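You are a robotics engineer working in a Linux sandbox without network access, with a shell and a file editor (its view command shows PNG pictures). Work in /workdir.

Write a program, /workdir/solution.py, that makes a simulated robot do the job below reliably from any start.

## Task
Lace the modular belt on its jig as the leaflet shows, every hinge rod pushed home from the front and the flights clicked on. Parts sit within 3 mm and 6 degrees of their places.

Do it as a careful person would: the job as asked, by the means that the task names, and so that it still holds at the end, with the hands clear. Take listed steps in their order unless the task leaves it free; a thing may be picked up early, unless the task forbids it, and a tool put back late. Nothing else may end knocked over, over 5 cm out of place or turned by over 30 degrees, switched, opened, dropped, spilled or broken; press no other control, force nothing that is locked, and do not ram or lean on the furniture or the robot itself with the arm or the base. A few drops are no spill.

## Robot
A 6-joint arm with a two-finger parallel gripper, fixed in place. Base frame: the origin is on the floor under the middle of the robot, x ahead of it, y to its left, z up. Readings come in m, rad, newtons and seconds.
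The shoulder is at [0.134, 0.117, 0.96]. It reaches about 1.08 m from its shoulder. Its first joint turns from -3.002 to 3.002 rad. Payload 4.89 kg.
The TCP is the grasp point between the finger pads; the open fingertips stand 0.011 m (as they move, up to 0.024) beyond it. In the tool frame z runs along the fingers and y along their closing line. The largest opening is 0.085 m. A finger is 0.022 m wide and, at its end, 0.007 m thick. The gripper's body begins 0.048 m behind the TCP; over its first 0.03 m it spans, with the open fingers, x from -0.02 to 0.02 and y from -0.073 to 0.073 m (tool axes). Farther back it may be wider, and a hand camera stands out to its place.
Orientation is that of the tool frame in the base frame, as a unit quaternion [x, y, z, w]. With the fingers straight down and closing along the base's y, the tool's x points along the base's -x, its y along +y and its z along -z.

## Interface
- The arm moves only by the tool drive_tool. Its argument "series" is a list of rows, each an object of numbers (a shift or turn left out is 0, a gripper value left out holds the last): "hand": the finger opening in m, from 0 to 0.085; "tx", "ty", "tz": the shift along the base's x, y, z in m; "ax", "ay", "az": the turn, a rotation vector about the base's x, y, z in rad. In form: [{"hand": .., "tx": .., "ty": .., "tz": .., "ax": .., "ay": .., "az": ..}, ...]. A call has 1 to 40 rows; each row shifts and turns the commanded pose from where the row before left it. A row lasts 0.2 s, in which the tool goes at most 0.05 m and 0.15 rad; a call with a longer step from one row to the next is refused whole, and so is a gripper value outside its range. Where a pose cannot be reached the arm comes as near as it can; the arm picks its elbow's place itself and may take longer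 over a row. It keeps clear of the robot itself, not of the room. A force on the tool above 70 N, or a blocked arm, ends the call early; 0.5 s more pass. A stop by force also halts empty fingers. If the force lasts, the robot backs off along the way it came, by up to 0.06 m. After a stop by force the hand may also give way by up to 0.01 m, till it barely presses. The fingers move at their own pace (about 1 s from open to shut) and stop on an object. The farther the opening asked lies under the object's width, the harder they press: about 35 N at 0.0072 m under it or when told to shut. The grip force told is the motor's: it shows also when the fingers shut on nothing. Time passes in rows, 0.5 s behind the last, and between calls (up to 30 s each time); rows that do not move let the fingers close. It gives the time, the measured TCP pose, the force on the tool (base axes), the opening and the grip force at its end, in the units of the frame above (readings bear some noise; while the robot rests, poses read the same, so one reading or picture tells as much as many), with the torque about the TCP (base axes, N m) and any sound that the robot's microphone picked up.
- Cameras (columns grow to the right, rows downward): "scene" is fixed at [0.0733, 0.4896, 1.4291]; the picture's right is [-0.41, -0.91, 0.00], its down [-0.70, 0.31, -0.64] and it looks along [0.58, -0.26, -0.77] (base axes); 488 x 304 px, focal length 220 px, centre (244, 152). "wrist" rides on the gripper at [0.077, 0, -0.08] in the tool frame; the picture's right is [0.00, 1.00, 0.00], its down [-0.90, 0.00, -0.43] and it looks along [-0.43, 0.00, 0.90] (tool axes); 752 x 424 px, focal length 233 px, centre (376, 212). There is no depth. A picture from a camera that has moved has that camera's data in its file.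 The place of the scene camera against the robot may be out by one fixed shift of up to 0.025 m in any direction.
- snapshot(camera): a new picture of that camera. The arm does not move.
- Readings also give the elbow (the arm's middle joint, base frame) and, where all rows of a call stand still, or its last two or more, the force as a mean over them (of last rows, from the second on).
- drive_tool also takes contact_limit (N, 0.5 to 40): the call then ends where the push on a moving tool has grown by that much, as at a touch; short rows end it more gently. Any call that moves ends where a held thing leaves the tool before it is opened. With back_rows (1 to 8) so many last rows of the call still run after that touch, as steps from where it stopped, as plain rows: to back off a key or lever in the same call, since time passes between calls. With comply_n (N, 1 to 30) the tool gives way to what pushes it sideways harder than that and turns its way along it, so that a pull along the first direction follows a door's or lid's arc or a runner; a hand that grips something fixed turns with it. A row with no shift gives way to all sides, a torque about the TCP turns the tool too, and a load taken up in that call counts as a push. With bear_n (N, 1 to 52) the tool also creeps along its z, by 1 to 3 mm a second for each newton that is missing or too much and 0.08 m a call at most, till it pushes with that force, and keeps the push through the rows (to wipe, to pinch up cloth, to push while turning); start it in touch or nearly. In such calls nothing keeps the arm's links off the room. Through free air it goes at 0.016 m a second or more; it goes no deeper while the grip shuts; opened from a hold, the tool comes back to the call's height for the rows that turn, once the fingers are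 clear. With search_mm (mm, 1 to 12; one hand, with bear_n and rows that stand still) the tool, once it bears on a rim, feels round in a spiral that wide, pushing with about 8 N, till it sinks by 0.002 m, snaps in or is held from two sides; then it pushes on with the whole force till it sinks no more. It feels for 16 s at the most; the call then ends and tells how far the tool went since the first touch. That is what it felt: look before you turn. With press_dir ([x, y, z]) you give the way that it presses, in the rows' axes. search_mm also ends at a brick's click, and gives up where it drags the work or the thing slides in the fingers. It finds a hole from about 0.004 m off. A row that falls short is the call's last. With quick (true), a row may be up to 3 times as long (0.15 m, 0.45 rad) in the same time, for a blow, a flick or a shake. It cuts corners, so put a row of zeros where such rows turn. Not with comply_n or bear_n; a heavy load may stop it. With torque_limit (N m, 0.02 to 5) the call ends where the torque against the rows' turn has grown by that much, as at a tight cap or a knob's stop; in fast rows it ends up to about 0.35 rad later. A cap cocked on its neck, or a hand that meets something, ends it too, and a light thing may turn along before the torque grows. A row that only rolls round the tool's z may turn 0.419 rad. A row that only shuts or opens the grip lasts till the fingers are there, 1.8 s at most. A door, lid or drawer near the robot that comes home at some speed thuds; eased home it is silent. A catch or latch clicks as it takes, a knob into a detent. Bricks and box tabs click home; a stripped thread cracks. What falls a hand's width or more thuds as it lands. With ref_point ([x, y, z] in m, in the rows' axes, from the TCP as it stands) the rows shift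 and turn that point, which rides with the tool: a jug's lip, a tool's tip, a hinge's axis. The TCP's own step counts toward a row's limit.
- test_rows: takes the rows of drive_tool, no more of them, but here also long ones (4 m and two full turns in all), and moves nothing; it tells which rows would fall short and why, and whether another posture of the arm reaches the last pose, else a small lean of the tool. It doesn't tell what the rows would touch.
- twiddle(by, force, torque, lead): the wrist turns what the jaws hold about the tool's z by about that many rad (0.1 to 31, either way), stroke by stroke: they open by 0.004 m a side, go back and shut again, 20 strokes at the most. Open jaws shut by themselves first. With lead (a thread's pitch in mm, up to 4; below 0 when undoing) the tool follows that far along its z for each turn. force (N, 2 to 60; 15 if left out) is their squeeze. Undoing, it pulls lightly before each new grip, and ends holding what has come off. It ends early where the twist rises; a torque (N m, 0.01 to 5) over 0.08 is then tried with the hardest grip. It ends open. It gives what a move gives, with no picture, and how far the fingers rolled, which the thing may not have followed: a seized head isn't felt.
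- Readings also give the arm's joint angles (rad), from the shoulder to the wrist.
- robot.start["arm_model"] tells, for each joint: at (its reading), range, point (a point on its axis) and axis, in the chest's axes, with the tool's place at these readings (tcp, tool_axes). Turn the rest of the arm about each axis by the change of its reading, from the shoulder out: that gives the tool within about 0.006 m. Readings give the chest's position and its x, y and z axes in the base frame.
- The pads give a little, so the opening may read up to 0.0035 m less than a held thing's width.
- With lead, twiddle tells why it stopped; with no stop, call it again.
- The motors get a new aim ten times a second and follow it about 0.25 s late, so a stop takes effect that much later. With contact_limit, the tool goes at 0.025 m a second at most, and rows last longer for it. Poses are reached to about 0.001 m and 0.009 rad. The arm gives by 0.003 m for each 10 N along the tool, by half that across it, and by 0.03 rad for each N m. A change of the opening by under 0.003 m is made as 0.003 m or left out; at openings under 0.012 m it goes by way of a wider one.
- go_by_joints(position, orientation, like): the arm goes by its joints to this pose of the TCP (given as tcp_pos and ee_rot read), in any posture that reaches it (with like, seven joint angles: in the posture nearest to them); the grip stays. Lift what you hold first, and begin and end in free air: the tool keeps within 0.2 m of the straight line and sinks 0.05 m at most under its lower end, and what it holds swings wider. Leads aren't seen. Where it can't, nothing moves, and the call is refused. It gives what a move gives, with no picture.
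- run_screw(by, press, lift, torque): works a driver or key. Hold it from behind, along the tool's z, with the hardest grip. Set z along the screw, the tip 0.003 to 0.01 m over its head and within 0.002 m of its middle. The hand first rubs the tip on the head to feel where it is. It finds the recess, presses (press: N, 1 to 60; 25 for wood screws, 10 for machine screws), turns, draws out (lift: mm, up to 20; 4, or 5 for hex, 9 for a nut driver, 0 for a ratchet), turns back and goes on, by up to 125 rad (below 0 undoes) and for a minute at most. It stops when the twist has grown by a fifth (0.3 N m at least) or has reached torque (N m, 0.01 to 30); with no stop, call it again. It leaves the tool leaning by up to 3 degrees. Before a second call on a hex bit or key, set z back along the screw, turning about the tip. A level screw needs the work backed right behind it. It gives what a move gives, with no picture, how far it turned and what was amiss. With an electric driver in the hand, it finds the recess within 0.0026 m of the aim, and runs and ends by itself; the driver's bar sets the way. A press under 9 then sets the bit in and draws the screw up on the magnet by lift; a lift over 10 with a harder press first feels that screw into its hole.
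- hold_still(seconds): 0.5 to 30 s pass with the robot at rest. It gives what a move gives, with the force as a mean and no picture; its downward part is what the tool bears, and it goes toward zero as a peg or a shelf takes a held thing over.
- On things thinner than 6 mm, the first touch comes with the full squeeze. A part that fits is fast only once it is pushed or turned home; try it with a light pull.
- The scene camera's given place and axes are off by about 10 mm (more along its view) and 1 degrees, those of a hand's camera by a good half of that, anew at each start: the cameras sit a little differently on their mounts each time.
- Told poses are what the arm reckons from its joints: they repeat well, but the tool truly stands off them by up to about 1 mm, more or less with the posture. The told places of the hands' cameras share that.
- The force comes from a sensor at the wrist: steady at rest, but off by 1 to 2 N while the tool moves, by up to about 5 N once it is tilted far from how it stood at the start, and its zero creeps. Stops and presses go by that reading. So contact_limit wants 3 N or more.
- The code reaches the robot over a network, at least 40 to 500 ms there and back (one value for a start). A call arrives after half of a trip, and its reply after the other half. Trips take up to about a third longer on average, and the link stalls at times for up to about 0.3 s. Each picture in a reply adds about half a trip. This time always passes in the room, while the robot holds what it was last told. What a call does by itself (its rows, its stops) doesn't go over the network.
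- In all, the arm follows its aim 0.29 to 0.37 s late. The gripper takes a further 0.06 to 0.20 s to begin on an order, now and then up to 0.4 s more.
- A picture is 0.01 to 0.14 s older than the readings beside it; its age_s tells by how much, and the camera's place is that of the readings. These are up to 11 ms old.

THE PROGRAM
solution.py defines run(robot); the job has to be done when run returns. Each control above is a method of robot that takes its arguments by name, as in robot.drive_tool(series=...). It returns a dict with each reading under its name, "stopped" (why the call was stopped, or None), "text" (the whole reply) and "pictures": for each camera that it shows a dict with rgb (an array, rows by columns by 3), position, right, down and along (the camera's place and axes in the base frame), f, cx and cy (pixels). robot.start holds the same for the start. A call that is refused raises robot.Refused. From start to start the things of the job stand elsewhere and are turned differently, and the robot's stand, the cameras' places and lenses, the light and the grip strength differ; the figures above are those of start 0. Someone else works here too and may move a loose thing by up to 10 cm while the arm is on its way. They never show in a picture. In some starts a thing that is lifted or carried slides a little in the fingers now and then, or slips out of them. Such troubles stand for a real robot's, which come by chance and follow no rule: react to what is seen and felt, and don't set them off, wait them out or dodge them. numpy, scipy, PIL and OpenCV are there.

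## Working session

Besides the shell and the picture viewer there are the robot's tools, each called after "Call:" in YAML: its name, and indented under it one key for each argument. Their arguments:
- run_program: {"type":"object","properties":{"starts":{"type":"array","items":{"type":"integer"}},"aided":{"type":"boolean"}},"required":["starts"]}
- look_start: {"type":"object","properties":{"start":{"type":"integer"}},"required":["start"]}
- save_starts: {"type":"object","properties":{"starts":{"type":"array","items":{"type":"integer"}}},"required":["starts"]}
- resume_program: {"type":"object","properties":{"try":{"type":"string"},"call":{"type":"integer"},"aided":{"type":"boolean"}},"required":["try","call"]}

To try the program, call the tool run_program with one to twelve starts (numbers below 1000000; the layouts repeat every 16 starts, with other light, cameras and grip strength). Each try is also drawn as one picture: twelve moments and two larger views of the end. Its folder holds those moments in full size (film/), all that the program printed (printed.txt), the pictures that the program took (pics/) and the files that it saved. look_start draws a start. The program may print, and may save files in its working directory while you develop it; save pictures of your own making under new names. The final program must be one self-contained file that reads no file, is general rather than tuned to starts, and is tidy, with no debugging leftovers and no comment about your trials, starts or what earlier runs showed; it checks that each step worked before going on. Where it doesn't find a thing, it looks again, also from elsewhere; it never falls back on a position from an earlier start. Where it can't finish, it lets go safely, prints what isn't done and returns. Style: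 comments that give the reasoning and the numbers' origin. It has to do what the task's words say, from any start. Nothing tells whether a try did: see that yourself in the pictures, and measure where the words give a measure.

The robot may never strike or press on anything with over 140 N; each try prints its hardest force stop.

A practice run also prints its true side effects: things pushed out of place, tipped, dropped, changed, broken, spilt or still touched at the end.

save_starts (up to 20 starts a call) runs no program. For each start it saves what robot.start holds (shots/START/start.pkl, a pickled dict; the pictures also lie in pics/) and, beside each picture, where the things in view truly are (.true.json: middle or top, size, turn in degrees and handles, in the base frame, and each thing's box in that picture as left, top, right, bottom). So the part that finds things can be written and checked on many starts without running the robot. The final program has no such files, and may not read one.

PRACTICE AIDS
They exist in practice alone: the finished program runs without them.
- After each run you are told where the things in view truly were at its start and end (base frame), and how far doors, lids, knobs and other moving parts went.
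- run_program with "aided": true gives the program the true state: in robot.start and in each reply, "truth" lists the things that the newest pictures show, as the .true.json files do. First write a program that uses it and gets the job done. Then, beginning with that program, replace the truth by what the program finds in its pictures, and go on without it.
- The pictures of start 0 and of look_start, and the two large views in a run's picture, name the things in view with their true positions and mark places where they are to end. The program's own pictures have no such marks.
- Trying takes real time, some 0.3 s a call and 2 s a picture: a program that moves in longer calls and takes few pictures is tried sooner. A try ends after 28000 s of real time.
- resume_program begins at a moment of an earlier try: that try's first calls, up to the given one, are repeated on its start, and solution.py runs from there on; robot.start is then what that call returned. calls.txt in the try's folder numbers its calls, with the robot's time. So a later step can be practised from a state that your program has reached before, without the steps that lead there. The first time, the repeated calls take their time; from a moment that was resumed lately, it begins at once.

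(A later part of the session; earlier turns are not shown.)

```bash
cd /workdir; cat src/c_arm.py src/d_cell.py
```

```text
# ----------------------------------------------------------------------------------- arm

# The arm's build, read off its joint model: the first joint's axis at shoulder height, the
# two long links, and the wrist's three offsets.
SHOULDER = np.array([0.06, 0, 0.96])
UPPER_ARM, FOREARM, SIDESTEP, WRIST, HAND = 0.425, 0.392, 0.134, 0.1, 0.242
ROLL_LIMIT = 172 * DEG  # the last joint stops at 175 degrees
WIDE = 85 * MM
LENS = np.array([77, 0, -80]) * MM  # the wrist camera's place in the tool frame


def hand_down(position, heading, tilt=0):
    """The tool pointing down, its camera looking toward `heading` (degrees).

    A positive tilt swings the fingers forward and so brings the camera lower.
    """
    return pose(position) @ turn(z=heading) @ turn(y=180 - tilt)


def vantages(spot, distance, heading, slant):
    """Tool poses that show a spot from so many mm away, the best first.

    Best is to look toward `heading`, `slant` degrees off the vertical. The line of sight runs
    15 degrees off the tool's axis, through the part of the picture that the hand leaves free.
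    """
    sight = apply(turn(y=-15), UP)
    wanted = apply(turn(z=heading) @ turn(y=180 - slant), UP)
    choices = []
    for aside, tilt in itertools.product(range(-180, 180, 30), range(-60, 31, 15)):
        T = hand_down(spot, heading + aside, tilt) @ pose(-LENS - distance * MM * sight)
        miss = np.linalg.norm(T[:3, :3] @ sight - wanted) / DEG
        choices.append((miss + abs(tilt) / 4 + abs(aside) / 15, T))
    return [T for _, T in sorted(choices, key=lambda choice: choice[0])]


def raised(T, mm):
    return shift(z=mm) @ T


class Posture:
    """How the arm stands, elbow up, when its tool is at T."""

    def __init__(self, T):
        self.tool = T
        along = T[:3, 2]
        wrist = T[:3, 3] - HAND * along
        out = wrist - SHOULDER
        radius = max(np.hypot(*out[:2]), SIDESTEP)
        left = turn(z=bearing(out) - np.arcsin(SIDESTEP / radius) / DEG)[:3, 1]
        axis = unit(np.cross(along, left))
        self.unrolled = np.stack([-axis, np.cross(axis, along), along], 1)
        self.roll = np.arctan2(*(T[:3, 0] @ self.unrolled)[1::-1])
        self.joints = wrist - np.array([0 * axis, WRIST * axis, WRIST * axis + SIDESTEP * left])
        reach = self.joints[2] - SHOULDER
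        span = np.linalg.norm(reach)
        bend = np.clip((UPPER_ARM ** 2 + span ** 2 - FOREARM ** 2) / (2 * UPPER_ARM * span), -1, 1)
        lean = np.arccos(reach[2] / span) - np.arccos(bend)
        # Stretched out, the elbow keeps a reserve; leaning back by 0.2 rad, the upper arm may
        # meet the robot's body; a tool that points along `left` is a singularity.
        self.possible = (radius > 0.3 and span < UPPER_ARM + FOREARM - 6 * MM and lean > -0.17
                         and abs(self.roll) < ROLL_LIMIT and abs(along @ left) < 0.95)

    def balls(self):
        """The wrist's housings and the forearm's end as (x, y, z, radius), drawn generously."""
        forearm = self.joints[2] + 0.1 * unit(SHOULDER - self.joints[2])
        cap = self.joints[0] - 0.02 * self.tool[:3, 2]
        return np.c_[np.vstack([self.joints, forearm, cap]), np.full(5, 0.065)]


def hand_balls(opening):
    """The hand as (x, y, z, radius) in the tool frame.

    The fingers are points on their surface, since they must go within millimetres of things.
    """
    gap, tip = opening / MM / 2, finger_length(opening)
    side = np.vstack([
        np.c_[grid(np.linspace(-11, 11, 6), (gap, gap + 7.5), tip - np.r_[0:40:6]), np.zeros(84)],
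        np.c_[grid((-8, 0, 8), [gap + 13], tip - np.r_[5:40:10]), np.zeros(12)],
        np.array([[0, gap + 16, tip - 48, 18], [0, 55, -60, 24]]) * MM])
    body = [[0, 0, z, 42] for z in (-90, -115, -140, -165, -190)]
    # The camera and its bracket stand out on one side, the gripper's plug on the other.
    fittings = [[81, 0, -92, 24], [50, 0, -105, 24], [-38, 0, -92, 21], [-38, 0, -114, 21]]
    return np.vstack([side, side * [1, -1, 1, 1], np.array(body + fittings) * MM])


def part_balls(shape, T):
    """Points on the edges and faces of the box round a part, at radius zero."""
    points = np.array(list(itertools.product(*np.linspace(shape.low, shape.high, 4).T)))
    return np.c_[apply(T, points), np.zeros(len(points))]


class Obstacles:
    """A level floor and the boxes round the pieces of some solids, given as (shape, pose)."""

    def __init__(self, floor, solids):
        self.floor = floor
        boxes = [(inv(T), piece.min(0), piece.max(0)) for shape, T in solids
                 for piece in shape.pieces]
        self.turns = np.array([back[:3, :3].T for back, _, _ in boxes]).reshape(-1, 3, 3)
        self.shifts = np.array([back[:3, 3] - (low + high) / 2
                                for back, low, high in boxes]).reshape(-1, 1, 3)
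        self.halves = np.array([(high - low) / 2 for _, low, high in boxes]).reshape(-1, 1, 3)

    def gap(self, balls):
        """The least distance (mm) from these balls to any obstacle."""
        beyond = abs(balls[:, :3] @ self.turns + self.shifts) - self.halves
        distances = np.linalg.norm(np.maximum(beyond, 0), axis=2) + np.minimum(beyond.max(2), 0)
        return (np.vstack([distances, balls[:, 2] - self.floor]) - balls[:, 3]).min() / MM

    def room(self, T, balls):
        """The gap left by the wrist and by balls that ride on the tool at T, if T is in reach."""
        posture = Posture(T)
        if not posture.possible:
            return -np.inf
        return self.gap(np.vstack([posture.balls(), np.c_[apply(T, balls[:, :3]), balls[:, 3]]]))


def glide(start, goal):
    """Poses from start to goal, the TCP going straight and the last joint turning evenly.

    The shortest turn of the tool will not do: it often leads through that joint's stop.
    """
    first, last = Posture(start).roll, Posture(goal).roll
    off, _ = misfit(start, goal)
    count = 1 + int(max(np.linalg.norm(off) / 35, abs(last - first) / 0.12,
                        np.linalg.norm(goal[:3, 2] - start[:3, 2]) / 0.12))
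    poses = []
    for share in np.arange(1, count) / count:
        T = start + share * (goal - start)
        T[:3, 2] = unit(T[:3, 2])
        T[:3, :3] = Posture(T).unrolled
        poses.append(T @ pose(turn=(0, 0, first + share * (last - first))))
    return poses + [goal]


def plan_route(start, goal, obstacles, balls, margin=12):
    """The lowest clear way from start to goal, as legs of poses, or None.

    A part that is carried low comes to no harm if it slips out. Where the direct way is
    barred, the route rises, and then also draws in toward the robot, away from the leaflet.
    """
    def via(T, height, inward):
        outward = unit((T[:3, 3] - SHOULDER) * [1, 1, 0])
        return pose((height - T[2, 3]) * UP - inward * MM * outward) @ T

    leaving, arriving = (obstacles.room(T, balls) for T in (start, goal))
    if arriving < 0:
        return None
    needs = min(margin, leaving - 1), margin, min(margin, arriving - 1)
    detours = itertools.product((0, 15, 40, 70, 120, 190), (0, 60, 130, 220, -100))
    for rise, inward in sorted(detours, key=lambda detour: 2 * detour[0] + abs(detour[1])):
        height = max(start[2, 3], goal[2, 3]) + rise * MM
        corners = [start, via(start, height, inward), via(goal, height, inward), goal]
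        legs = [glide(a, b) for a, b in zip(corners, corners[1:])]
        if all(obstacles.room(T, balls) >= need for leg, need in zip(legs, needs) for T in leg):
            return legs
    return None


def rows_between(start, goal, pace=45):
    """Rows of drive_tool for a straight move, each of at most `pace` mm and 0.14 rad."""
    step = np.r_[goal[:3, 3] - start[:3, 3], rotvec(goal @ inv(start))]
    count = 1 + int(max(np.linalg.norm(step[:3]) / MM / pace, np.linalg.norm(step[3:]) / 0.14))
    return [dict(zip(("tx", "ty", "tz", "ax", "ay", "az"), (step / count).tolist()))] * count


class Arm:
    """The robot's moves, each reckoned from its latest reading."""
    REST = [{"tz": 0.0}] * 2  # two still rows outlast the 0.37 s by which the arm lags

    def __init__(self, robot):
        self.robot = robot
        self.reading = robot.start
        self.snaps = 0  # how often the microphone has heard something snap home
        self.holds = 0  # the width of the part in the fingers

    @property
    def pose(self):
        return pose(self.reading["tcp_pos"], Rotation.from_quat(self.reading["ee_rot"]).as_rotvec())

    @property
    def width(self):
        return self.reading["grip_width"]

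    def drive(self, rows, **options):
        """Runs the rows; False if something stopped them."""
        for first in range(0, len(rows), 40):
            self.reading = self.robot.drive_tool(series=rows[first:first + 40], **options)
            self.snaps += any(word in str(self.reading.get("heard")) for word in ("snap", "click"))
            if "left the tool" in self.reading["text"] or self.width < self.holds - 3 * MM:
                self.holds = 0
                raise Trouble("a part slipped out of the fingers")
            if self.reading["stopped"]:
                return False
        return True

    def follow(self, legs):
        rows, here = [], self.pose
        for leg in legs:
            if not within(here, leg[-1], 0.5, 0.5):
                for T in leg:
                    rows += rows_between(here, T)
                    here = T
                rows += self.REST
        if not self.drive(rows) or not within(here, self.pose, 8, 4):
            raise Trouble("the arm was held up on its way")

    def move(self, goal, tolerance=2.0):
        """Goes straight to the goal through free air, correcting till within so many mm.

        The joints' dead band is about half a millimetre, so finer aims are not always met.
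        """
        for _ in range(3):
            if within(goal, self.pose, tolerance, 0.5):
                return
            if not self.drive(rows_between(self.pose, goal, 20) + self.REST):
                raise Trouble("the arm was held up on its way")

    def feel(self, goal, newtons, pace):
        """Goes straight toward the goal until something pushes back with so many newtons.

        The arm is left slack. Gives how far it ended short of the goal (mm).
        """
        way = unit(goal[:3, 3] - self.pose[:3, 3])
        stopped = not self.drive(rows_between(self.pose, goal, pace), contact_limit=newtons)
        short = (goal[:3, 3] - self.pose[:3, 3]) @ way / MM
        if not stopped and short > 2:
            self.drive(rows_between(goal, self.pose) + self.REST)
        return short

    def search(self, way, newtons):
        """Feels round for a hole within 3 mm, pushes into it, and leaves the arm slack."""
        self.drive(self.REST, bear_n=newtons, search_mm=3, press_dir=way.tolist())
        # The arm gives by at least 0.15 mm for each newton.
        for _ in range(3):
            force = np.array(self.reading["force"])
            if np.linalg.norm(force) > 4:
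                self.drive(rows_between(pose(), pose(0.15 * MM * force)) + self.REST)

    def grip(self, opening):
        self.holds = 0
        if abs(opening - self.width) > 3 * MM:
            self.drive([{"hand": float(opening)}] + self.REST)


# --------------------------------------------------------------------- knowing the bench

HEADROOM = 33  # mm; with a route's margin the hand passes over a standing flight it hasn't seen
SURE = 0.6     # the merit from which a sight counts; a clear one has 0.8 or more


class Part:
    """A part's pose and how sure that is; `studied` if it was measured from several sides."""

    def __init__(self, shape, T, quality=1.0, studied=False):
        self.shape, self.pose, self.quality, self.studied = shape, T, quality, studied

    @property
    def middle(self):
        return apply(self.pose, self.shape.middle)

    @property
    def upright(self):
        """Within a few degrees of the way in which it goes into the belt."""
        return abs(self.pose[2, 1]) < 0.1 if self.shape is ROD else self.pose[2, 2] > 0.997


def first_found(results):
    return next((result for result in results if result is not None), None)


class Cell:
    """The arm, its camera, and what they have found out about the bench."""

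    def __init__(self, robot):
        self.robot, self.arm = robot, Arm(robot)
        self.mount = np.eye(4)  # the wrist camera's true pose, from its told one
        self.jig = self.leaflet = None
        self.loose = []    # parts that lie about
        self.cradles = []  # poses of the rod rest's stretches
        self.belt = set()  # the entries of BELT that are in place
        self.ground = []   # points that are known to lie on the bench
        self.shunned = []  # points near which nothing is to be put down
        self.studies = 0   # how often a part was sought from several sides
        self.held = None   # the part in the fingers, with its pose in the tool frame

    @property
    def level(self):
        """The height of the bench top."""
        return BENCH_GUESS if self.jig is None else self.jig[2, 3] - BED_HEIGHT * MM

    def place(self, index):
        return self.jig @ BELT[index][1]

    def bench_spot(self, x, y):
        """A point on the bench top, given in the jig's frame (mm)."""
        return apply(self.jig, np.array([x, y, -BED_HEIGHT]) * MM)

    def laid(self):
        """The belt so far, as (shape, pose)."""
        return [(BELT[index][0], self.place(index)) for index in self.belt]

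    def fixtures(self):
        """The jig, the belt so far and the leaflet, as (shape, pose)."""
        solids = [] if self.jig is None else [(shape, self.jig) for shape in JIG]
        if self.leaflet is not None:
            solids += [(PLACARD, self.leaflet), (FOOT, self.leaflet @ inv(SHEET_LEAN))]
        return solids + self.laid()

    def solids(self, without=None):
        """All that is known to be on the bench."""
        return (self.fixtures() + [(CRADLE, T) for T in self.cradles]
                + [(part.shape, part.pose) for part in self.loose if part is not without])

    def obstacles(self, without=None, headroom=0):
        return Obstacles(self.level + headroom * MM, self.solids(without))

    def route(self, goals):
        """The way to the first of these tool poses that the arm can get to, or None."""
        obstacles, balls = self.obstacles(headroom=HEADROOM), hand_balls(self.arm.width)
        if self.held:
            balls = np.vstack([balls, part_balls(self.held.shape, self.held.pose)])
        return first_found(plan_route(self.arm.pose, goal, obstacles, balls) for goal in goals)

    def travel(self, goal):
        legs = self.route([goal])
        if legs is None:
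            raise Trouble("there is no clear way for the arm")
        self.arm.follow(legs)

    def look(self, slack=3):
        """A new wrist picture, with the hand masked out and `slack` pixels round it."""
        view = View(self.robot.snapshot(camera="wrist")["pictures"]["wrist"], self.mount)
        hand = [apply(self.arm.pose, piece) for piece in hand_pieces(self.arm.width)]
        view.blocked = grow(view.cover(hand), slack)
        return view

    def views(self, stations, slack=3):
        """Yields a picture from each station in reach; a station lists tool poses that will do."""
        for station in stations:
            legs = self.route(station)
            if legs:
                self.arm.follow(legs)
                yield self.look(slack)

    def station(self, x, y, z, heading=90, tilt=0):
        """A station in the jig's frame (mm and degrees); heading 90 looks to the back."""
        return [self.jig @ hand_down(np.array([x, y, z]) * MM, heading, tilt)]

    def survey(self):
        """Finds the jig and the leaflet, and calibrates the camera's mount."""
        self.arm.grip(WIDE)
        # Uncalibrated, the camera may see its own fingers 14 pixels from where they belong.
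        self.jig = first_found(find_jig(view) for view in self.views(self.overviews(), 14))
        if self.jig is None:
            raise Trouble("the jig is nowhere to be seen")
        self.locate_leaflet(14)
        self.calibrate()
        self.locate_leaflet()
        self.ground = [*apply(self.jig, PLATE.corners),
                       *apply(self.leaflet, grid((-212, 212), [0], [0]))]

    def overviews(self):
        """Stations from which to seek the jig: first toward the bench's wood, then all round.

        They keep to the robot's side of the bench, above the height of the leaflet.
        """
        scene = View(self.robot.start["pictures"]["scene"])
        wood = scene.on_level(np.argwhere(scene.pine)[:, ::-1], BENCH_GUESS) - SHOULDER
        wood = wood[np.hypot(*wood[:, :2].T) < 1.1]
        ahead = bearing(np.median(wood, 0)) if len(wood) else 0
        for tilt, aside in itertools.product((25, 10), (0, 25, -25, 60, -60, 100, -100)):
            spot = apply(turn(z=ahead + aside), [0.53, 0, 0.1]) + SHOULDER
            yield [hand_down(spot, ahead + aside, tilt)]

    def locate_leaflet(self, slack=3):
        """The leaflet is the one tall thing within the arm's reach."""
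        stations = [self.station(x, -90, 220, tilt=35) for x in (0, -120, 120)]
        seen = first_found(find_leaflet(view, self.jig) for view in self.views(stations, slack))
        if seen is None and self.leaflet is None:
            raise Trouble("the leaflet is nowhere to be seen")
        self.leaflet = self.leaflet if seen is None else seen

    def calibrate(self):
        """Fits the jig's pose and the camera's mount to close pictures from several sides.

        Turning the hand shows the mount's sideways errors, tilting it the one along the tool.
        """
        stations = [self.station(*station) for station in (
            (0, 0, 130, 90), (0, -10, 80, 90, 25), (-40, 0, 80, 180), (-20, 0, 80, 180, -25),
            (0, 20, 80, 90, -25), (20, 0, 80, 0, -25), (40, 0, 80, 0))]
        near = range(-21, 22, 3)
        combs = apply(self.jig, COMB_TOP) + grid(near, near, range(-15, 16, 5))
        yaws = bearing(self.jig[:, 0]) + np.arange(-3, 4)
        sights = [(view, spot_jig(view, combs, yaws)) for view in self.views(stations, 14)]
        sights = [(view, jig) for view, jig in sights if jig is not None]
        if len(sights) < 4:
            raise Trouble("the jig was seen from too few sides to calibrate the camera")
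        # First the mount's shift alone: each sight of the jig is off by it, turned as the
        # camera was. That brings all outlines near enough their edges for one joint fit.
        slopes = np.vstack([np.c_[np.eye(3), -view.camera[:3, :3]] for view, _ in sights])
        offsets = np.concatenate([jig[:3, 3] - self.jig[:3, 3] for _, jig in sights])
        moved = np.linalg.lstsq(np.vstack([slopes, 0.1 * np.eye(6)]), np.r_[offsets, np.zeros(6)],
                                rcond=None)[0]
        guess = pose(self.jig[:3, 3] + moved[:3]) @ turn(z=bearing(sights[0][1][:, 0]))
        for view, _ in sights:
            view.camera = view.camera @ pose(moved[3:])
        fit = Fit([layer for view, _ in sights for layer in jig_layers(view, guess)], guess, guess,
                  (10, 10, 10, 0.1, 0.1, 2), (6, 5, 4, 3, 2, 2, 1.5), (8, 8, 8, 1, 1, 1))
        if fit.support < 0.5:
            raise Trouble("the pictures of the jig do not agree")
        self.jig, self.mount = fit.pose, self.mount @ pose(moved[3:]) @ fit.mount

    def mask(self, view, solids, spare=2):
        """The pixels of the hand and of these solids, with some to spare."""
        pieces = [piece for shape, T in solids for piece in placed(shape, T)]
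        return view.blocked | grow(view.cover(pieces), spare)

    def hidden(self, view):
        """The pixels in which one picture cannot tell a loose part; the plate is dark and low."""
        return self.mask(view, [(shape, T) for shape, T in self.fixtures() if shape is not PLATE]
                         + [(part.shape, part.pose) for part in self.loose if part.studied])

    def missing(self, shape):
        """How many parts of this shape the belt still lacks."""
        return sum(BELT[index][0] is shape for index in range(len(BELT)) if index not in self.belt)

    def note_parts(self, view, shapes):
        """Adds the parts in this picture to the loose ones; the clearer sight of each counts."""
        def wanted(spot):
            # Farther off than 50 degrees from straight down, another station sees it better.
            off = spot - view.camera[:3, 3]
            return np.hypot(*off[:2]) < -1.2 * off[2] and np.linalg.norm(spot - SHOULDER) < 1.15

        hidden = self.hidden(view)
        for shape in shapes:
            for quality, T in find_parts(view, shape, self.level, hidden, wanted):
                part = Part(shape, T, quality)
                twins = [other for other in self.loose if other.shape is shape
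                         and np.linalg.norm(other.middle - part.middle) < 22 * MM]
                if all(other.quality < quality for other in twins):
                    self.loose = [other for other in self.loose if other not in twins] + [part]

    def take_stock(self):
        """Looks the bench over, outward from the jig, until all missing parts have been seen."""
        def best(shape):
            parts = [part for part in self.loose if part.shape is shape]
            return sorted(parts, key=lambda part: -part.quality)[:self.missing(shape)]

        shapes = [shape for shape in RESTS if self.missing(shape)]
        # One picture covers some 500 by 250 mm.
        spots = ((0, -40), (280, -60), (250, 150), (0, 150), (-270, 160), (-290, -40), (-480, 50),
                 (-450, 270), (-260, 350), (-130, 80), (130, 80), (300, 330), (480, 120),
                 (450, -130), (130, -160), (-140, -160))
        stations = (vantages(self.bench_spot(*spot), 250, bearing(self.jig[:, 1]), 15)
                    for spot in spots)
        for view in self.views(stations):
            self.note_parts(view, shapes)
            if all(sum(part.quality > SURE for part in best(shape)) == self.missing(shape)
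                   for shape in shapes):
                break
        self.loose = [part for shape in shapes for part in best(shape)]
        self.ground += [part.middle for part in self.loose if part.quality > 0.7]
        cradles = [part.pose for part in self.loose if part.shape is ROD and not part.studied
                   and part.middle[2] > self.level + 12 * MM]
        new = [T for T in cradles if not any(within(old, T, 8, 10) for old in self.cradles)]
        # Several rods that have all moved show that their rest has.
        if len(new) == len(cradles) > 1:
            self.cradles = cradles

    def inspect(self, part):
        """Measures a loose part afresh from where the hand is; it may have been moved."""
        view = self.look()
        hidden = self.hidden(view)
        fit = settle(view, part.shape, part.pose, hidden)
        sights = [(merit(view, part.shape, fit, hidden), fit.pose)]
        if sights[0][0] < 0.8:
            sights += find_parts(view, part.shape, self.level, hidden,
                                 lambda spot: np.hypot(*(spot - part.middle)[:2]) < 20 * MM)
        part.quality, T = max(sights, key=lambda sight: sight[0])
        if part.quality < SURE:
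            raise Trouble(f"a {part.shape.name} is no longer where it was")
        part.pose = tell_faces([view], T) if part.shape in MODULES else T

    def sunk(self, points):
        """How far (mm) each set of points reaches into the bench or the jig's bed."""
        local = apply(inv(self.jig), points)
        in_bed = np.minimum(local - BED.low, BED.high - local).min(-1)
        return np.maximum(in_bed, self.level - points[..., 2]).max(-1).clip(0) / MM

    def study(self, shape, spot):
        """Seeks a part within 90 mm of a spot from three sides; gives it, or None.

        A part that fell may lie any way up, on the jig or on other parts.
        """
        spot = np.r_[spot[:2], self.level + 20 * MM]
        # The leaflet has pictures of all the parts; bare steel passes for white.
        alike = [(other, T) for other, T in self.solids() if other.colour == shape.colour
                 or other in (PLACARD, FOOT) or (other is CRADLE and shape is STUDDED)]
        # Each study takes other sides than the last.
        self.studies += 1
        heading = bearing(spot - SHOULDER) + 40 * (self.studies % 3 - 1)
        stations = (vantages(spot, 170, heading + side, 30) for side in (0, 120, -120))
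        sights = [(view, self.mask(view, alike, 1)) for view in self.views(stations)]
        near = range(-90, 91, 4)
        cloud = spot + grid(near, near, range(-16, 50, 4))
        places = [self.place(index) for index in range(len(BELT))
                  if BELT[index][0] is shape and index not in self.belt]
        hints = [T for T in places if np.linalg.norm(T[:3, 3] - spot) < 90 * MM][:2]
        found = len(sights) > 1 and find_stray(sights, shape, cloud, self.sunk, hints)
        if not found or found[0] < 0.35:
            return None
        T = found[1]
        if shape in MODULES:
            T = tell_faces([view for view, _ in sights], T)
        if shape is ROD:
            # A rod looks the same however it is rolled; its x is taken to be level.
            across = unit(np.cross(T[:3, 1], UP + [1e-6, 0, 0]))
            T[:3, :3] = np.stack([across, T[:3, 1], np.cross(across, T[:3, 1])], 1)
        return Part(shape, T, studied=True)

    def restock(self):
        """After a trouble: studies the parts in doubt, then accounts for all the others."""
        def add(*parts):
            self.loose += [part for part in parts if part][:1]

        doubtful = [part for part in self.loose if part.quality < SURE]
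        known = [part for part in self.loose if part not in doubtful]
        self.loose = list(known)
        for part in doubtful:
            add(self.study(part.shape, part.middle))
        self.locate_leaflet()
        self.loose = [part for part in self.loose if part.studied]
        self.take_stock()
        # One picture will not do for a part that turns up at a new spot.
        for part in [part for part in self.loose if not part.studied]:
            if not any(old.shape is part.shape and look_alike(old.shape, old.pose, part.pose, 7)
                       for old in known):
                self.loose.remove(part)
                add(self.study(part.shape, part.middle), part.quality > 0.75 and part)
        hideouts = ([self.bench_spot(x, 0) for x in (0, -130, 130)]
                    + [T[:3, 3] for T in self.cradles[1::3]])
        for shape, spot in itertools.product(RESTS, hideouts):
            if sum(part.shape is shape for part in self.loose) < self.missing(shape):
                add(self.study(shape, spot))

    def seated(self, view, index):
        """How far a part of the belt lies from its place (mm), or None if it isn't seen there."""
        shape, place = BELT[index][0], self.place(index)
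        over = [(BELT[other][0], self.place(other)) for other in self.belt
                if other != index and BELT[other][0] is not ROD and shape is not FLIGHT]
        hidden = self.mask(view, over + [(COMB, self.jig)], 1)
        if shape is ROD:
            shape = HEAD
            fit = Fit([(view, shape, hidden)], place, place, (1, 4, 0.5, 0, 0, 0), (9, 6, 4, 2, 1.5))
        else:
            fit = Fit([(view, shape, hidden)], place, place, (1,) * 6, (3, 2, 1.5))
        filled, _, _ = agreement(view, shape, fit.pose, hidden)
        return fit.moved[:3] if filled > 0.6 and fit.support > 0.42 else None
```

```bash
cd /workdir; cat src/e_hands.py
```

```text
# ----------------------------------------------------------------------- handling parts

HOVER = 43  # mm over a grasp: the part is in full view, and once lifted it clears the rest
SNUG = 1.4  # mm that the fingers keep from other things; sight and arm err by about 1 mm
# One point for each mm2 of the faces that the pads can close on, along x and along y: a
# module's, then a flight's.
FACES = ((grid([0], range(-27, 28), (6, 7, 8)), grid(range(-11, 12), [0], range(1, 14))),
         (grid([0], range(-27, 28), range(1, 9)),
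          hull(grid(range(-9, 10), [0], range(1, 9)), grid((-1, 0, 1), [0], range(9, 36)))))


class Grasp:
    """A way to take a part: the tool's pose, the way out, the opening before, the width held."""

    def __init__(self, tool, out, opening, width, cost):
        self.tool, self.hover = tool, pose(HOVER * MM * out) @ tool
        self.opening, self.width, self.cost = opening * MM, width * MM, cost


def pinch(tilt, lift, width, height):
    """The tool's pose over a thing `height` mm tall that stands on the origin, pads along y.

    The fingertips' lowest edge, when they are `width` mm apart, stays `lift` mm over the origin,
    and what the pads have beside the thing is centred on it.
    """
    attitude = hand_down((0, 0, 0), 0, tilt)
    pad = apply(attitude, grid(range(-11, 12), [0], finger_length(width * MM) - np.arange(30)))
    lowest = pad[:, 2].min()
    x, y, _ = pad[pad[:, 2] < lowest + np.clip(height - lift, 0.1, 12) * MM].mean(0)
    return pose([-x, -y, lift * MM - lowest]) @ attitude


def holds(part, direct):
    """Where a part can be pinched: (its axis to close along, width, point, lifts, cost), in mm.

    The lifts are heights of the fingertips over the part's lowest point.
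    """
    if part.shape is ROD:
        # For the belt, the pads' front edge stays 1.5 mm short of the head's face, so that the
        # head meets the belt first.
        if direct:
            return [(0, 11.2, (0, -12.5, 0), (-1.4, 2), 0)]
        return [(0, 11.2, (0, -6, 0), (-1.4, 2, 4.5), 0), (0, 5.6, (0, 22, 0), (-2.5, 0), 10)]
    # A lift of 8 clears the jig's plate. A standing flight is held by the upper half of its
    # foot, which keeps the fingertips off the rods' heads later.
    lifts = (4.5 if part.shape is FLIGHT and part.upright else 2.2, 8)
    ways = [(1, 56, 0)]
    if not direct:
        ways += [(0, 19.7 if part.shape is FLIGHT else 54, 10)]
    if part.upright:
        return [(axis, width, (0, 0, 7), lifts, cost) for axis, width, cost in ways]
    # Held nearer its top, a part that is turned upright reaches the bench before the fingers.
    return [(axis, width, (0, 0, rise), lifts + (5, 11, 15, 24), cost + rise / 4)
            for axis, width, cost in ways for rise in (7, 12, 16, 20)]


def bite(part, axis, width, tool):
    """How much of a module's or flight's face the pads cover when they close along an axis (mm2).

    A round knuckle counts as 3 mm wide; pads that cover little of it ride up or fall in a gap.
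    """
    x, _, z = apply(inv(tool) @ part.pose, FACES[part.shape is FLIGHT][axis]).T / MM
    return np.sum((abs(x) < 10) & (abs(z - finger_length(width * MM) + 19) < 18))


def grasps(part, direct):
    """Ways to take a part, the best first.

    The direct ones come from straight above and suit the belt. The others may lean, so as to
    reach farther or to turn the part over, or take it by other faces.
    """
    tilts = [0] if direct else (-70, -64, -50, -42, -34, -25, -13, 0, 13, 25, 34, 40)
    # A rod goes into the belt with the camera on its head's side.
    sides = [-1] if direct and part.shape is ROD else (1, -1)
    found = []
    for axis, width, point, lifts, cost in holds(part, direct):
        line, spot = part.pose[:3, axis], apply(part.pose, np.array(point) * MM)
        if abs(line[2]) > 0.75:
            continue
        line = unit(line * [1, 1, abs(line[2]) > 0.05])  # less slope is the sight's scatter
        out = unit(UP - line * line[2])
        heights = (apply(part.pose, part.shape.corners) - spot) @ out / MM
        low, high = (-width / 2, width / 2) if part.shape is ROD else (min(heights), max(heights))
        frame = pose(spot + low * MM * out)
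        for side, tilt, lift in itertools.product(sides, tilts, lifts):
            if lift < high - low - 4:
                frame[:3, :3] = np.stack([np.cross(side * line, out), side * line, out], 1)
                tool = frame @ pinch(tilt, lift, width, high - low)
                if part.shape is not ROD and bite(part, axis, width, tool) < 50:
                    continue
                price = cost + abs(tilt) / 5 + 2 * lift + abs(Posture(tool).roll) / 10
                found += [Grasp(tool, out, width + play, width, price - play / 4)
                          for play in ((11, 6) if part.shape is ROD else (16, 7))]
    return sorted(found, key=lambda grasp: grasp.cost)


def fits(obstacles, tool, hover, openings):
    """Whether the hand can come from the hover to this pose, and open and shut there."""
    return Posture(tool).possible and all(
        obstacles.room(T, hand_balls(opening)) > SNUG
        for T in (tool, hover, (tool + hover) / 2) for opening in openings)


class Hands(Cell):
    """Taking parts up and putting them down."""

    def usable_grasps(self, part, obstacles, direct):
        return (grasp for grasp in grasps(part, direct)
                if fits(obstacles, grasp.tool, grasp.hover, (grasp.opening, grasp.width)))

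    def direct_grasp(self, part, obstacles):
        """A grasp with which the part can go straight to the belt, or None."""
        return first_found(self.usable_grasps(part, obstacles, True)) if part.upright else None

    def on_bench(self, spot):
        """Whether a spot lies among points that are known to be on the bench."""
        bounds = cv2.convexHull(np.float32(self.ground)[:, :2].copy())
        return cv2.pointPolygonTest(bounds, spot[:2].tolist(), False) > 0

    def free_spots(self, part, near):
        """Places on the bench with room for a part and the open fingers, the nearest first."""
        others = Obstacles(0, self.solids(without=part) + [(WORKROOM, self.jig)])
        spots = [self.bench_spot(x, y) for x in range(-440, 441, 40) for y in range(-140, 221, 40)]
        spots = [spot for spot in spots if self.on_bench(spot)
                 and others.gap(np.r_[spot, 58 * MM][None]) > 0
                 and all(np.linalg.norm(spot - point) > 0.15 for point in self.shunned)
                 and Posture(hand_down(spot + 0.15 * UP, bearing(spot))).possible]
        return sorted(spots, key=lambda spot: np.linalg.norm(spot - near))

    def landing(self, held, opening, rest, spots, obstacles, most=3.5):
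        """Where a held part can be set down in this rest: (tool's pose, part's pose) or None.

        Where the fingers would touch the bench first, the part may fall the last `most` mm.
        """
        lowest = min((apply(rest @ inv(held.pose), hand[:, :3])[:, 2] - hand[:, 3]).min()
                     for hand in (hand_balls(opening), hand_balls(opening - 12 * MM))) / MM
        fall = max(0, SNUG + 0.1 - lowest)
        if fall > most:
            return None
        yaws = bearing(self.jig[:, 0]) + np.array([0, 30, -30, 60, -60, 90])
        for spot, yaw, back in itertools.product(spots[:12], yaws, (0, 180)):
            end = Part(held.shape, pose(spot) @ turn(z=yaw + back) @ rest)
            tool = raised(end.pose @ inv(held.pose), fall)
            if fits(obstacles, tool, raised(tool, HOVER), [opening]) and (
                    not end.upright or self.direct_grasp(end, obstacles)):
                return tool, end.pose
        return None

    def plan_grasp(self, part):
        """How to take a part (None if it can't be), and whether it can go straight to the belt.

        One that lies too far off, hemmed in or on its side is first set down somewhere better.
        """
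        obstacles = self.obstacles(without=part)
        grasp = self.direct_grasp(part, obstacles)
        if grasp:
            return grasp, True
        spots = self.free_spots(part, part.middle)
        usable = list(self.usable_grasps(part, obstacles, False))
        for rest, grasp in itertools.product(RESTS[part.shape][:1 if part.upright else 3], usable):
            held = Part(part.shape, inv(grasp.tool) @ part.pose)
            if self.landing(held, grasp.width + 12 * MM, rest, spots, obstacles):
                return grasp, False
        return None, False

    def plan_drag(self, part):
        """The tool's pose with shut fingertips on a part and a clear way to draw it, or None."""
        obstacles, balls = self.obstacles(without=part), hand_balls(0)
        beside = Obstacles(0, self.solids(without=part))
        body = part_balls(part.shape, part.pose)
        top = np.r_[part.middle[:2], apply(part.pose, part.shape.pieces[0])[:, 2].max()]
        outward = bearing(top - SHOULDER)
        for length, veer in itertools.product((90, 50), (0, 25, -25, 50, -50, 90, -90, 135, -135)):
            way = apply(turn(z=outward + veer), [-length * MM, 0, 0])
            steps = np.linspace(0, 1, 7)[:, None] * way
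            gaps = [beside.gap(body + np.r_[step, 0]) for step in steps]
            if min(gaps) < min(gaps[0], 4) - 0.5 or gaps[-1] < 20 or not self.on_bench(top + way):
                continue
            for tilt, aside in itertools.product((0, 15, 25, 34, 42, 50), (0, 20, -20, 45, -45)):
                tool = pose(top) @ turn(z=outward + aside) @ pinch(tilt, 0, 0, 0)
                if fits(obstacles, tool, raised(tool, HOVER), [0]) and all(
                        obstacles.room(pose(step) @ tool, balls) > SNUG for step in steps):
                    return tool, way
        return None

    def drag(self, part):
        """Slides a part along under the fingertips, which hold better than the bench does."""
        if not part.studied:
            self.travel(raised(self.plan_drag(part)[0], HOVER))
            self.inspect(part)
        plan = self.plan_drag(part)
        if plan:
            tool, way = plan
            self.travel(raised(tool, HOVER))
            self.arm.grip(0)
            self.arm.feel(raised(tool, -15), 4, 2)
            self.arm.drive(rows_between(pose(), pose(way), 5), bear_n=8, press_dir=(-UP).tolist())
            self.arm.move(raised(self.arm.pose, HOVER))
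            self.arm.grip(WIDE)
            part.pose, part.studied = pose(way) @ part.pose, False
            self.inspect(part)

    def pick(self, part):
        """Takes a part up; True if it is held so that it can go straight to the belt."""
        for looks in range(3):
            grasp, direct = self.plan_grasp(part)
            if grasp is None:
                part.quality = 0
                raise Trouble(f"there is no room to take a {part.shape.name}")
            if looks and within(grasp.hover, self.arm.pose, 10, 10):
                break
            self.travel(grasp.hover)
            self.arm.grip(grasp.opening)
            if part.studied or looks == 2:
                break
            self.inspect(part)
        part.quality = 0  # should the grasp fail, the part is not as it seemed
        self.arm.grip(grasp.opening)
        self.arm.move(grasp.hover, 1.2)
        if self.arm.feel(grasp.tool, 5, 4) > 2.5:
            self.arm.move(grasp.hover)
            raise Trouble(f"the fingers met something on their way to a {part.shape.name}")
        self.arm.move(grasp.tool, 1.2)
        # Asked for 7.2 mm under the width, the jaws press their hardest. Were they told to
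        # shut, they would swing down onto a part that slipped out.
        self.arm.grip(max(0, grasp.width - 9 * MM))
        if abs(self.arm.width - grasp.width) > 3 * MM:
            self.let_go(grasp.opening)
            raise Trouble(f"the fingers did not close on the {part.shape.name} as they should")
        self.arm.holds = self.arm.width
        # The pads centre the part and square it up, but along them it stays where it lay.
        x, _, z = misfit(self.arm.pose, grasp.tool)[0]
        self.held = Part(part.shape, shift(x, 0, z) @ inv(grasp.tool) @ part.pose)
        self.loose.remove(part)
        aside = self.sidestep(part, (grasp.hover - grasp.tool)[:3, 3])
        self.arm.move(aside @ grasp.tool)
        self.arm.move(aside @ grasp.hover)
        return direct

    def sidestep(self, part, lift):
        """The shift that draws a part from under the belt's edge, or a rod out of its hinge.

        Lifted where it lies, it would tip a module up.
        """
        belt = Obstacles(0, self.laid())
        across = misfit(self.jig, pose(part.middle))[0][1]
        corners = apply(part.pose, part.shape.corners)
        swept = np.vstack([corners + share * lift for share in np.linspace(0.2, 1, 9)])
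        for mm in range(0, 65, 8) if part.shape is ROD or abs(across) > 28 else ():
            step = np.sign(across) * mm * MM * self.jig[:3, 1]
            if belt.gap(np.c_[swept + step, np.zeros(len(swept))]) > 3:
                return pose(step)
        return pose()

    def check_held(self):
        """Looks whether the part still sits in the fingers as it was taken, or has merely sunk.

        One picture tells the part's pitch between the pads only to some 3 degrees, which is
        worse than the grasp does; so a free fit counts only where it is clearly the better.
        """
        view, tool, shape = self.look(), self.arm.pose, self.held.shape
        # The camera looks along the gap between the fingers, so they hide nothing of it.
        layers = [(view, shape, np.zeros_like(view.blocked))]
        guess, pads = tool @ self.held.pose, tool @ shift(z=15)
        steady = max((Fit(layers, guess, pads, (0.2, 0.2, 1.5, 0.1, 0.1, 0.3), (4, 3, 2, 1.5),
                          start=(0, 0, z, 0, 0, 0)) for z in (0, 6)), key=lambda fit: fit.count)
        slid = max((Fit(layers, guess, pads, (2, 0.3, 6, 0.3, 12, 0.5), start=(x, 0, z, 0, pitch, 0))
                    for x, z, pitch in ((0, 0, 0), (5, 0, 0), (-5, 0, 0), (0, 6, 0),
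                                        (0, 2, 12), (0, 2, -12))), key=lambda fit: fit.count)
        self.fits = steady, slid
        if slid.count < 1.25 * steady.count + 10 and steady.support > 0.35:
            self.held.pose = inv(tool) @ steady.pose
            return
        if slid.support > 0.35:
            self.held.pose = inv(tool) @ slid.pose
        raise Trouble(f"a {shape.name} has slid in the fingers")

    def let_go(self, opening):
        self.arm.grip(opening)
        self.held = None
        self.arm.move(raised(self.arm.pose, HOVER))

    def put_down(self):
        """Sets the held part down on a free spot, upright if the arm can manage that."""
        held, opening, obstacles = self.held, self.arm.width + 12 * MM, self.obstacles()
        spots = self.free_spots(None, self.arm.pose[:3, 3])
        landing = first_found(self.landing(held, opening, rest, spots, obstacles, most)
                              for rest in RESTS[held.shape] for most in (3.5, 12))
        if landing is None:
            raise Trouble(f"there is no room to put a {held.shape.name} down")
        tool, end = landing
        self.travel(raised(tool, HOVER + 3))
        if self.arm.feel(raised(tool, -1), 4, 2) > 15:
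            self.shunned.append(end[:3, 3])
            raise Trouble("something lies on the spot that was free")
        self.let_go(opening)
        self.loose.append(Part(held.shape, end))

    def make_room(self, part):
        """Helps a part that no grasp gets at: drags it out, or else takes its neighbour away."""
        if self.plan_drag(part):
            return self.drag(part)
        gaps = {other: np.linalg.norm(other.middle - part.middle) for other in self.loose
                if other is not part}
        neighbour = first_found(other for other in sorted(gaps, key=gaps.get)
                                if gaps[other] < 0.16 and self.plan_grasp(other)[0])
        if neighbour is None:
            part.quality = 0
            raise Trouble(f"a {part.shape.name} lies where the fingers cannot get at it")
        self.shunned.append(part.middle)
        self.pick(neighbour)
        self.put_down()

    def move_away(self, part):
        if self.plan_grasp(part)[0] is None:
            self.make_room(part)
        self.pick(part)
        self.put_down()

    def free_hand(self):
        """Leaves the hand empty, open and up; a part that it lost is noted as in doubt."""
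        if self.held and not self.arm.holds:
            self.loose.append(Part(self.held.shape, self.arm.pose @ self.held.pose, 0))
            self.held = None
        if self.arm.pose[2, 3] < self.level + 0.11:
            self.arm.move(raised(self.arm.pose, 20 if self.held else HOVER))
        if self.held:
            self.put_down()
        self.arm.grip(WIDE)
```

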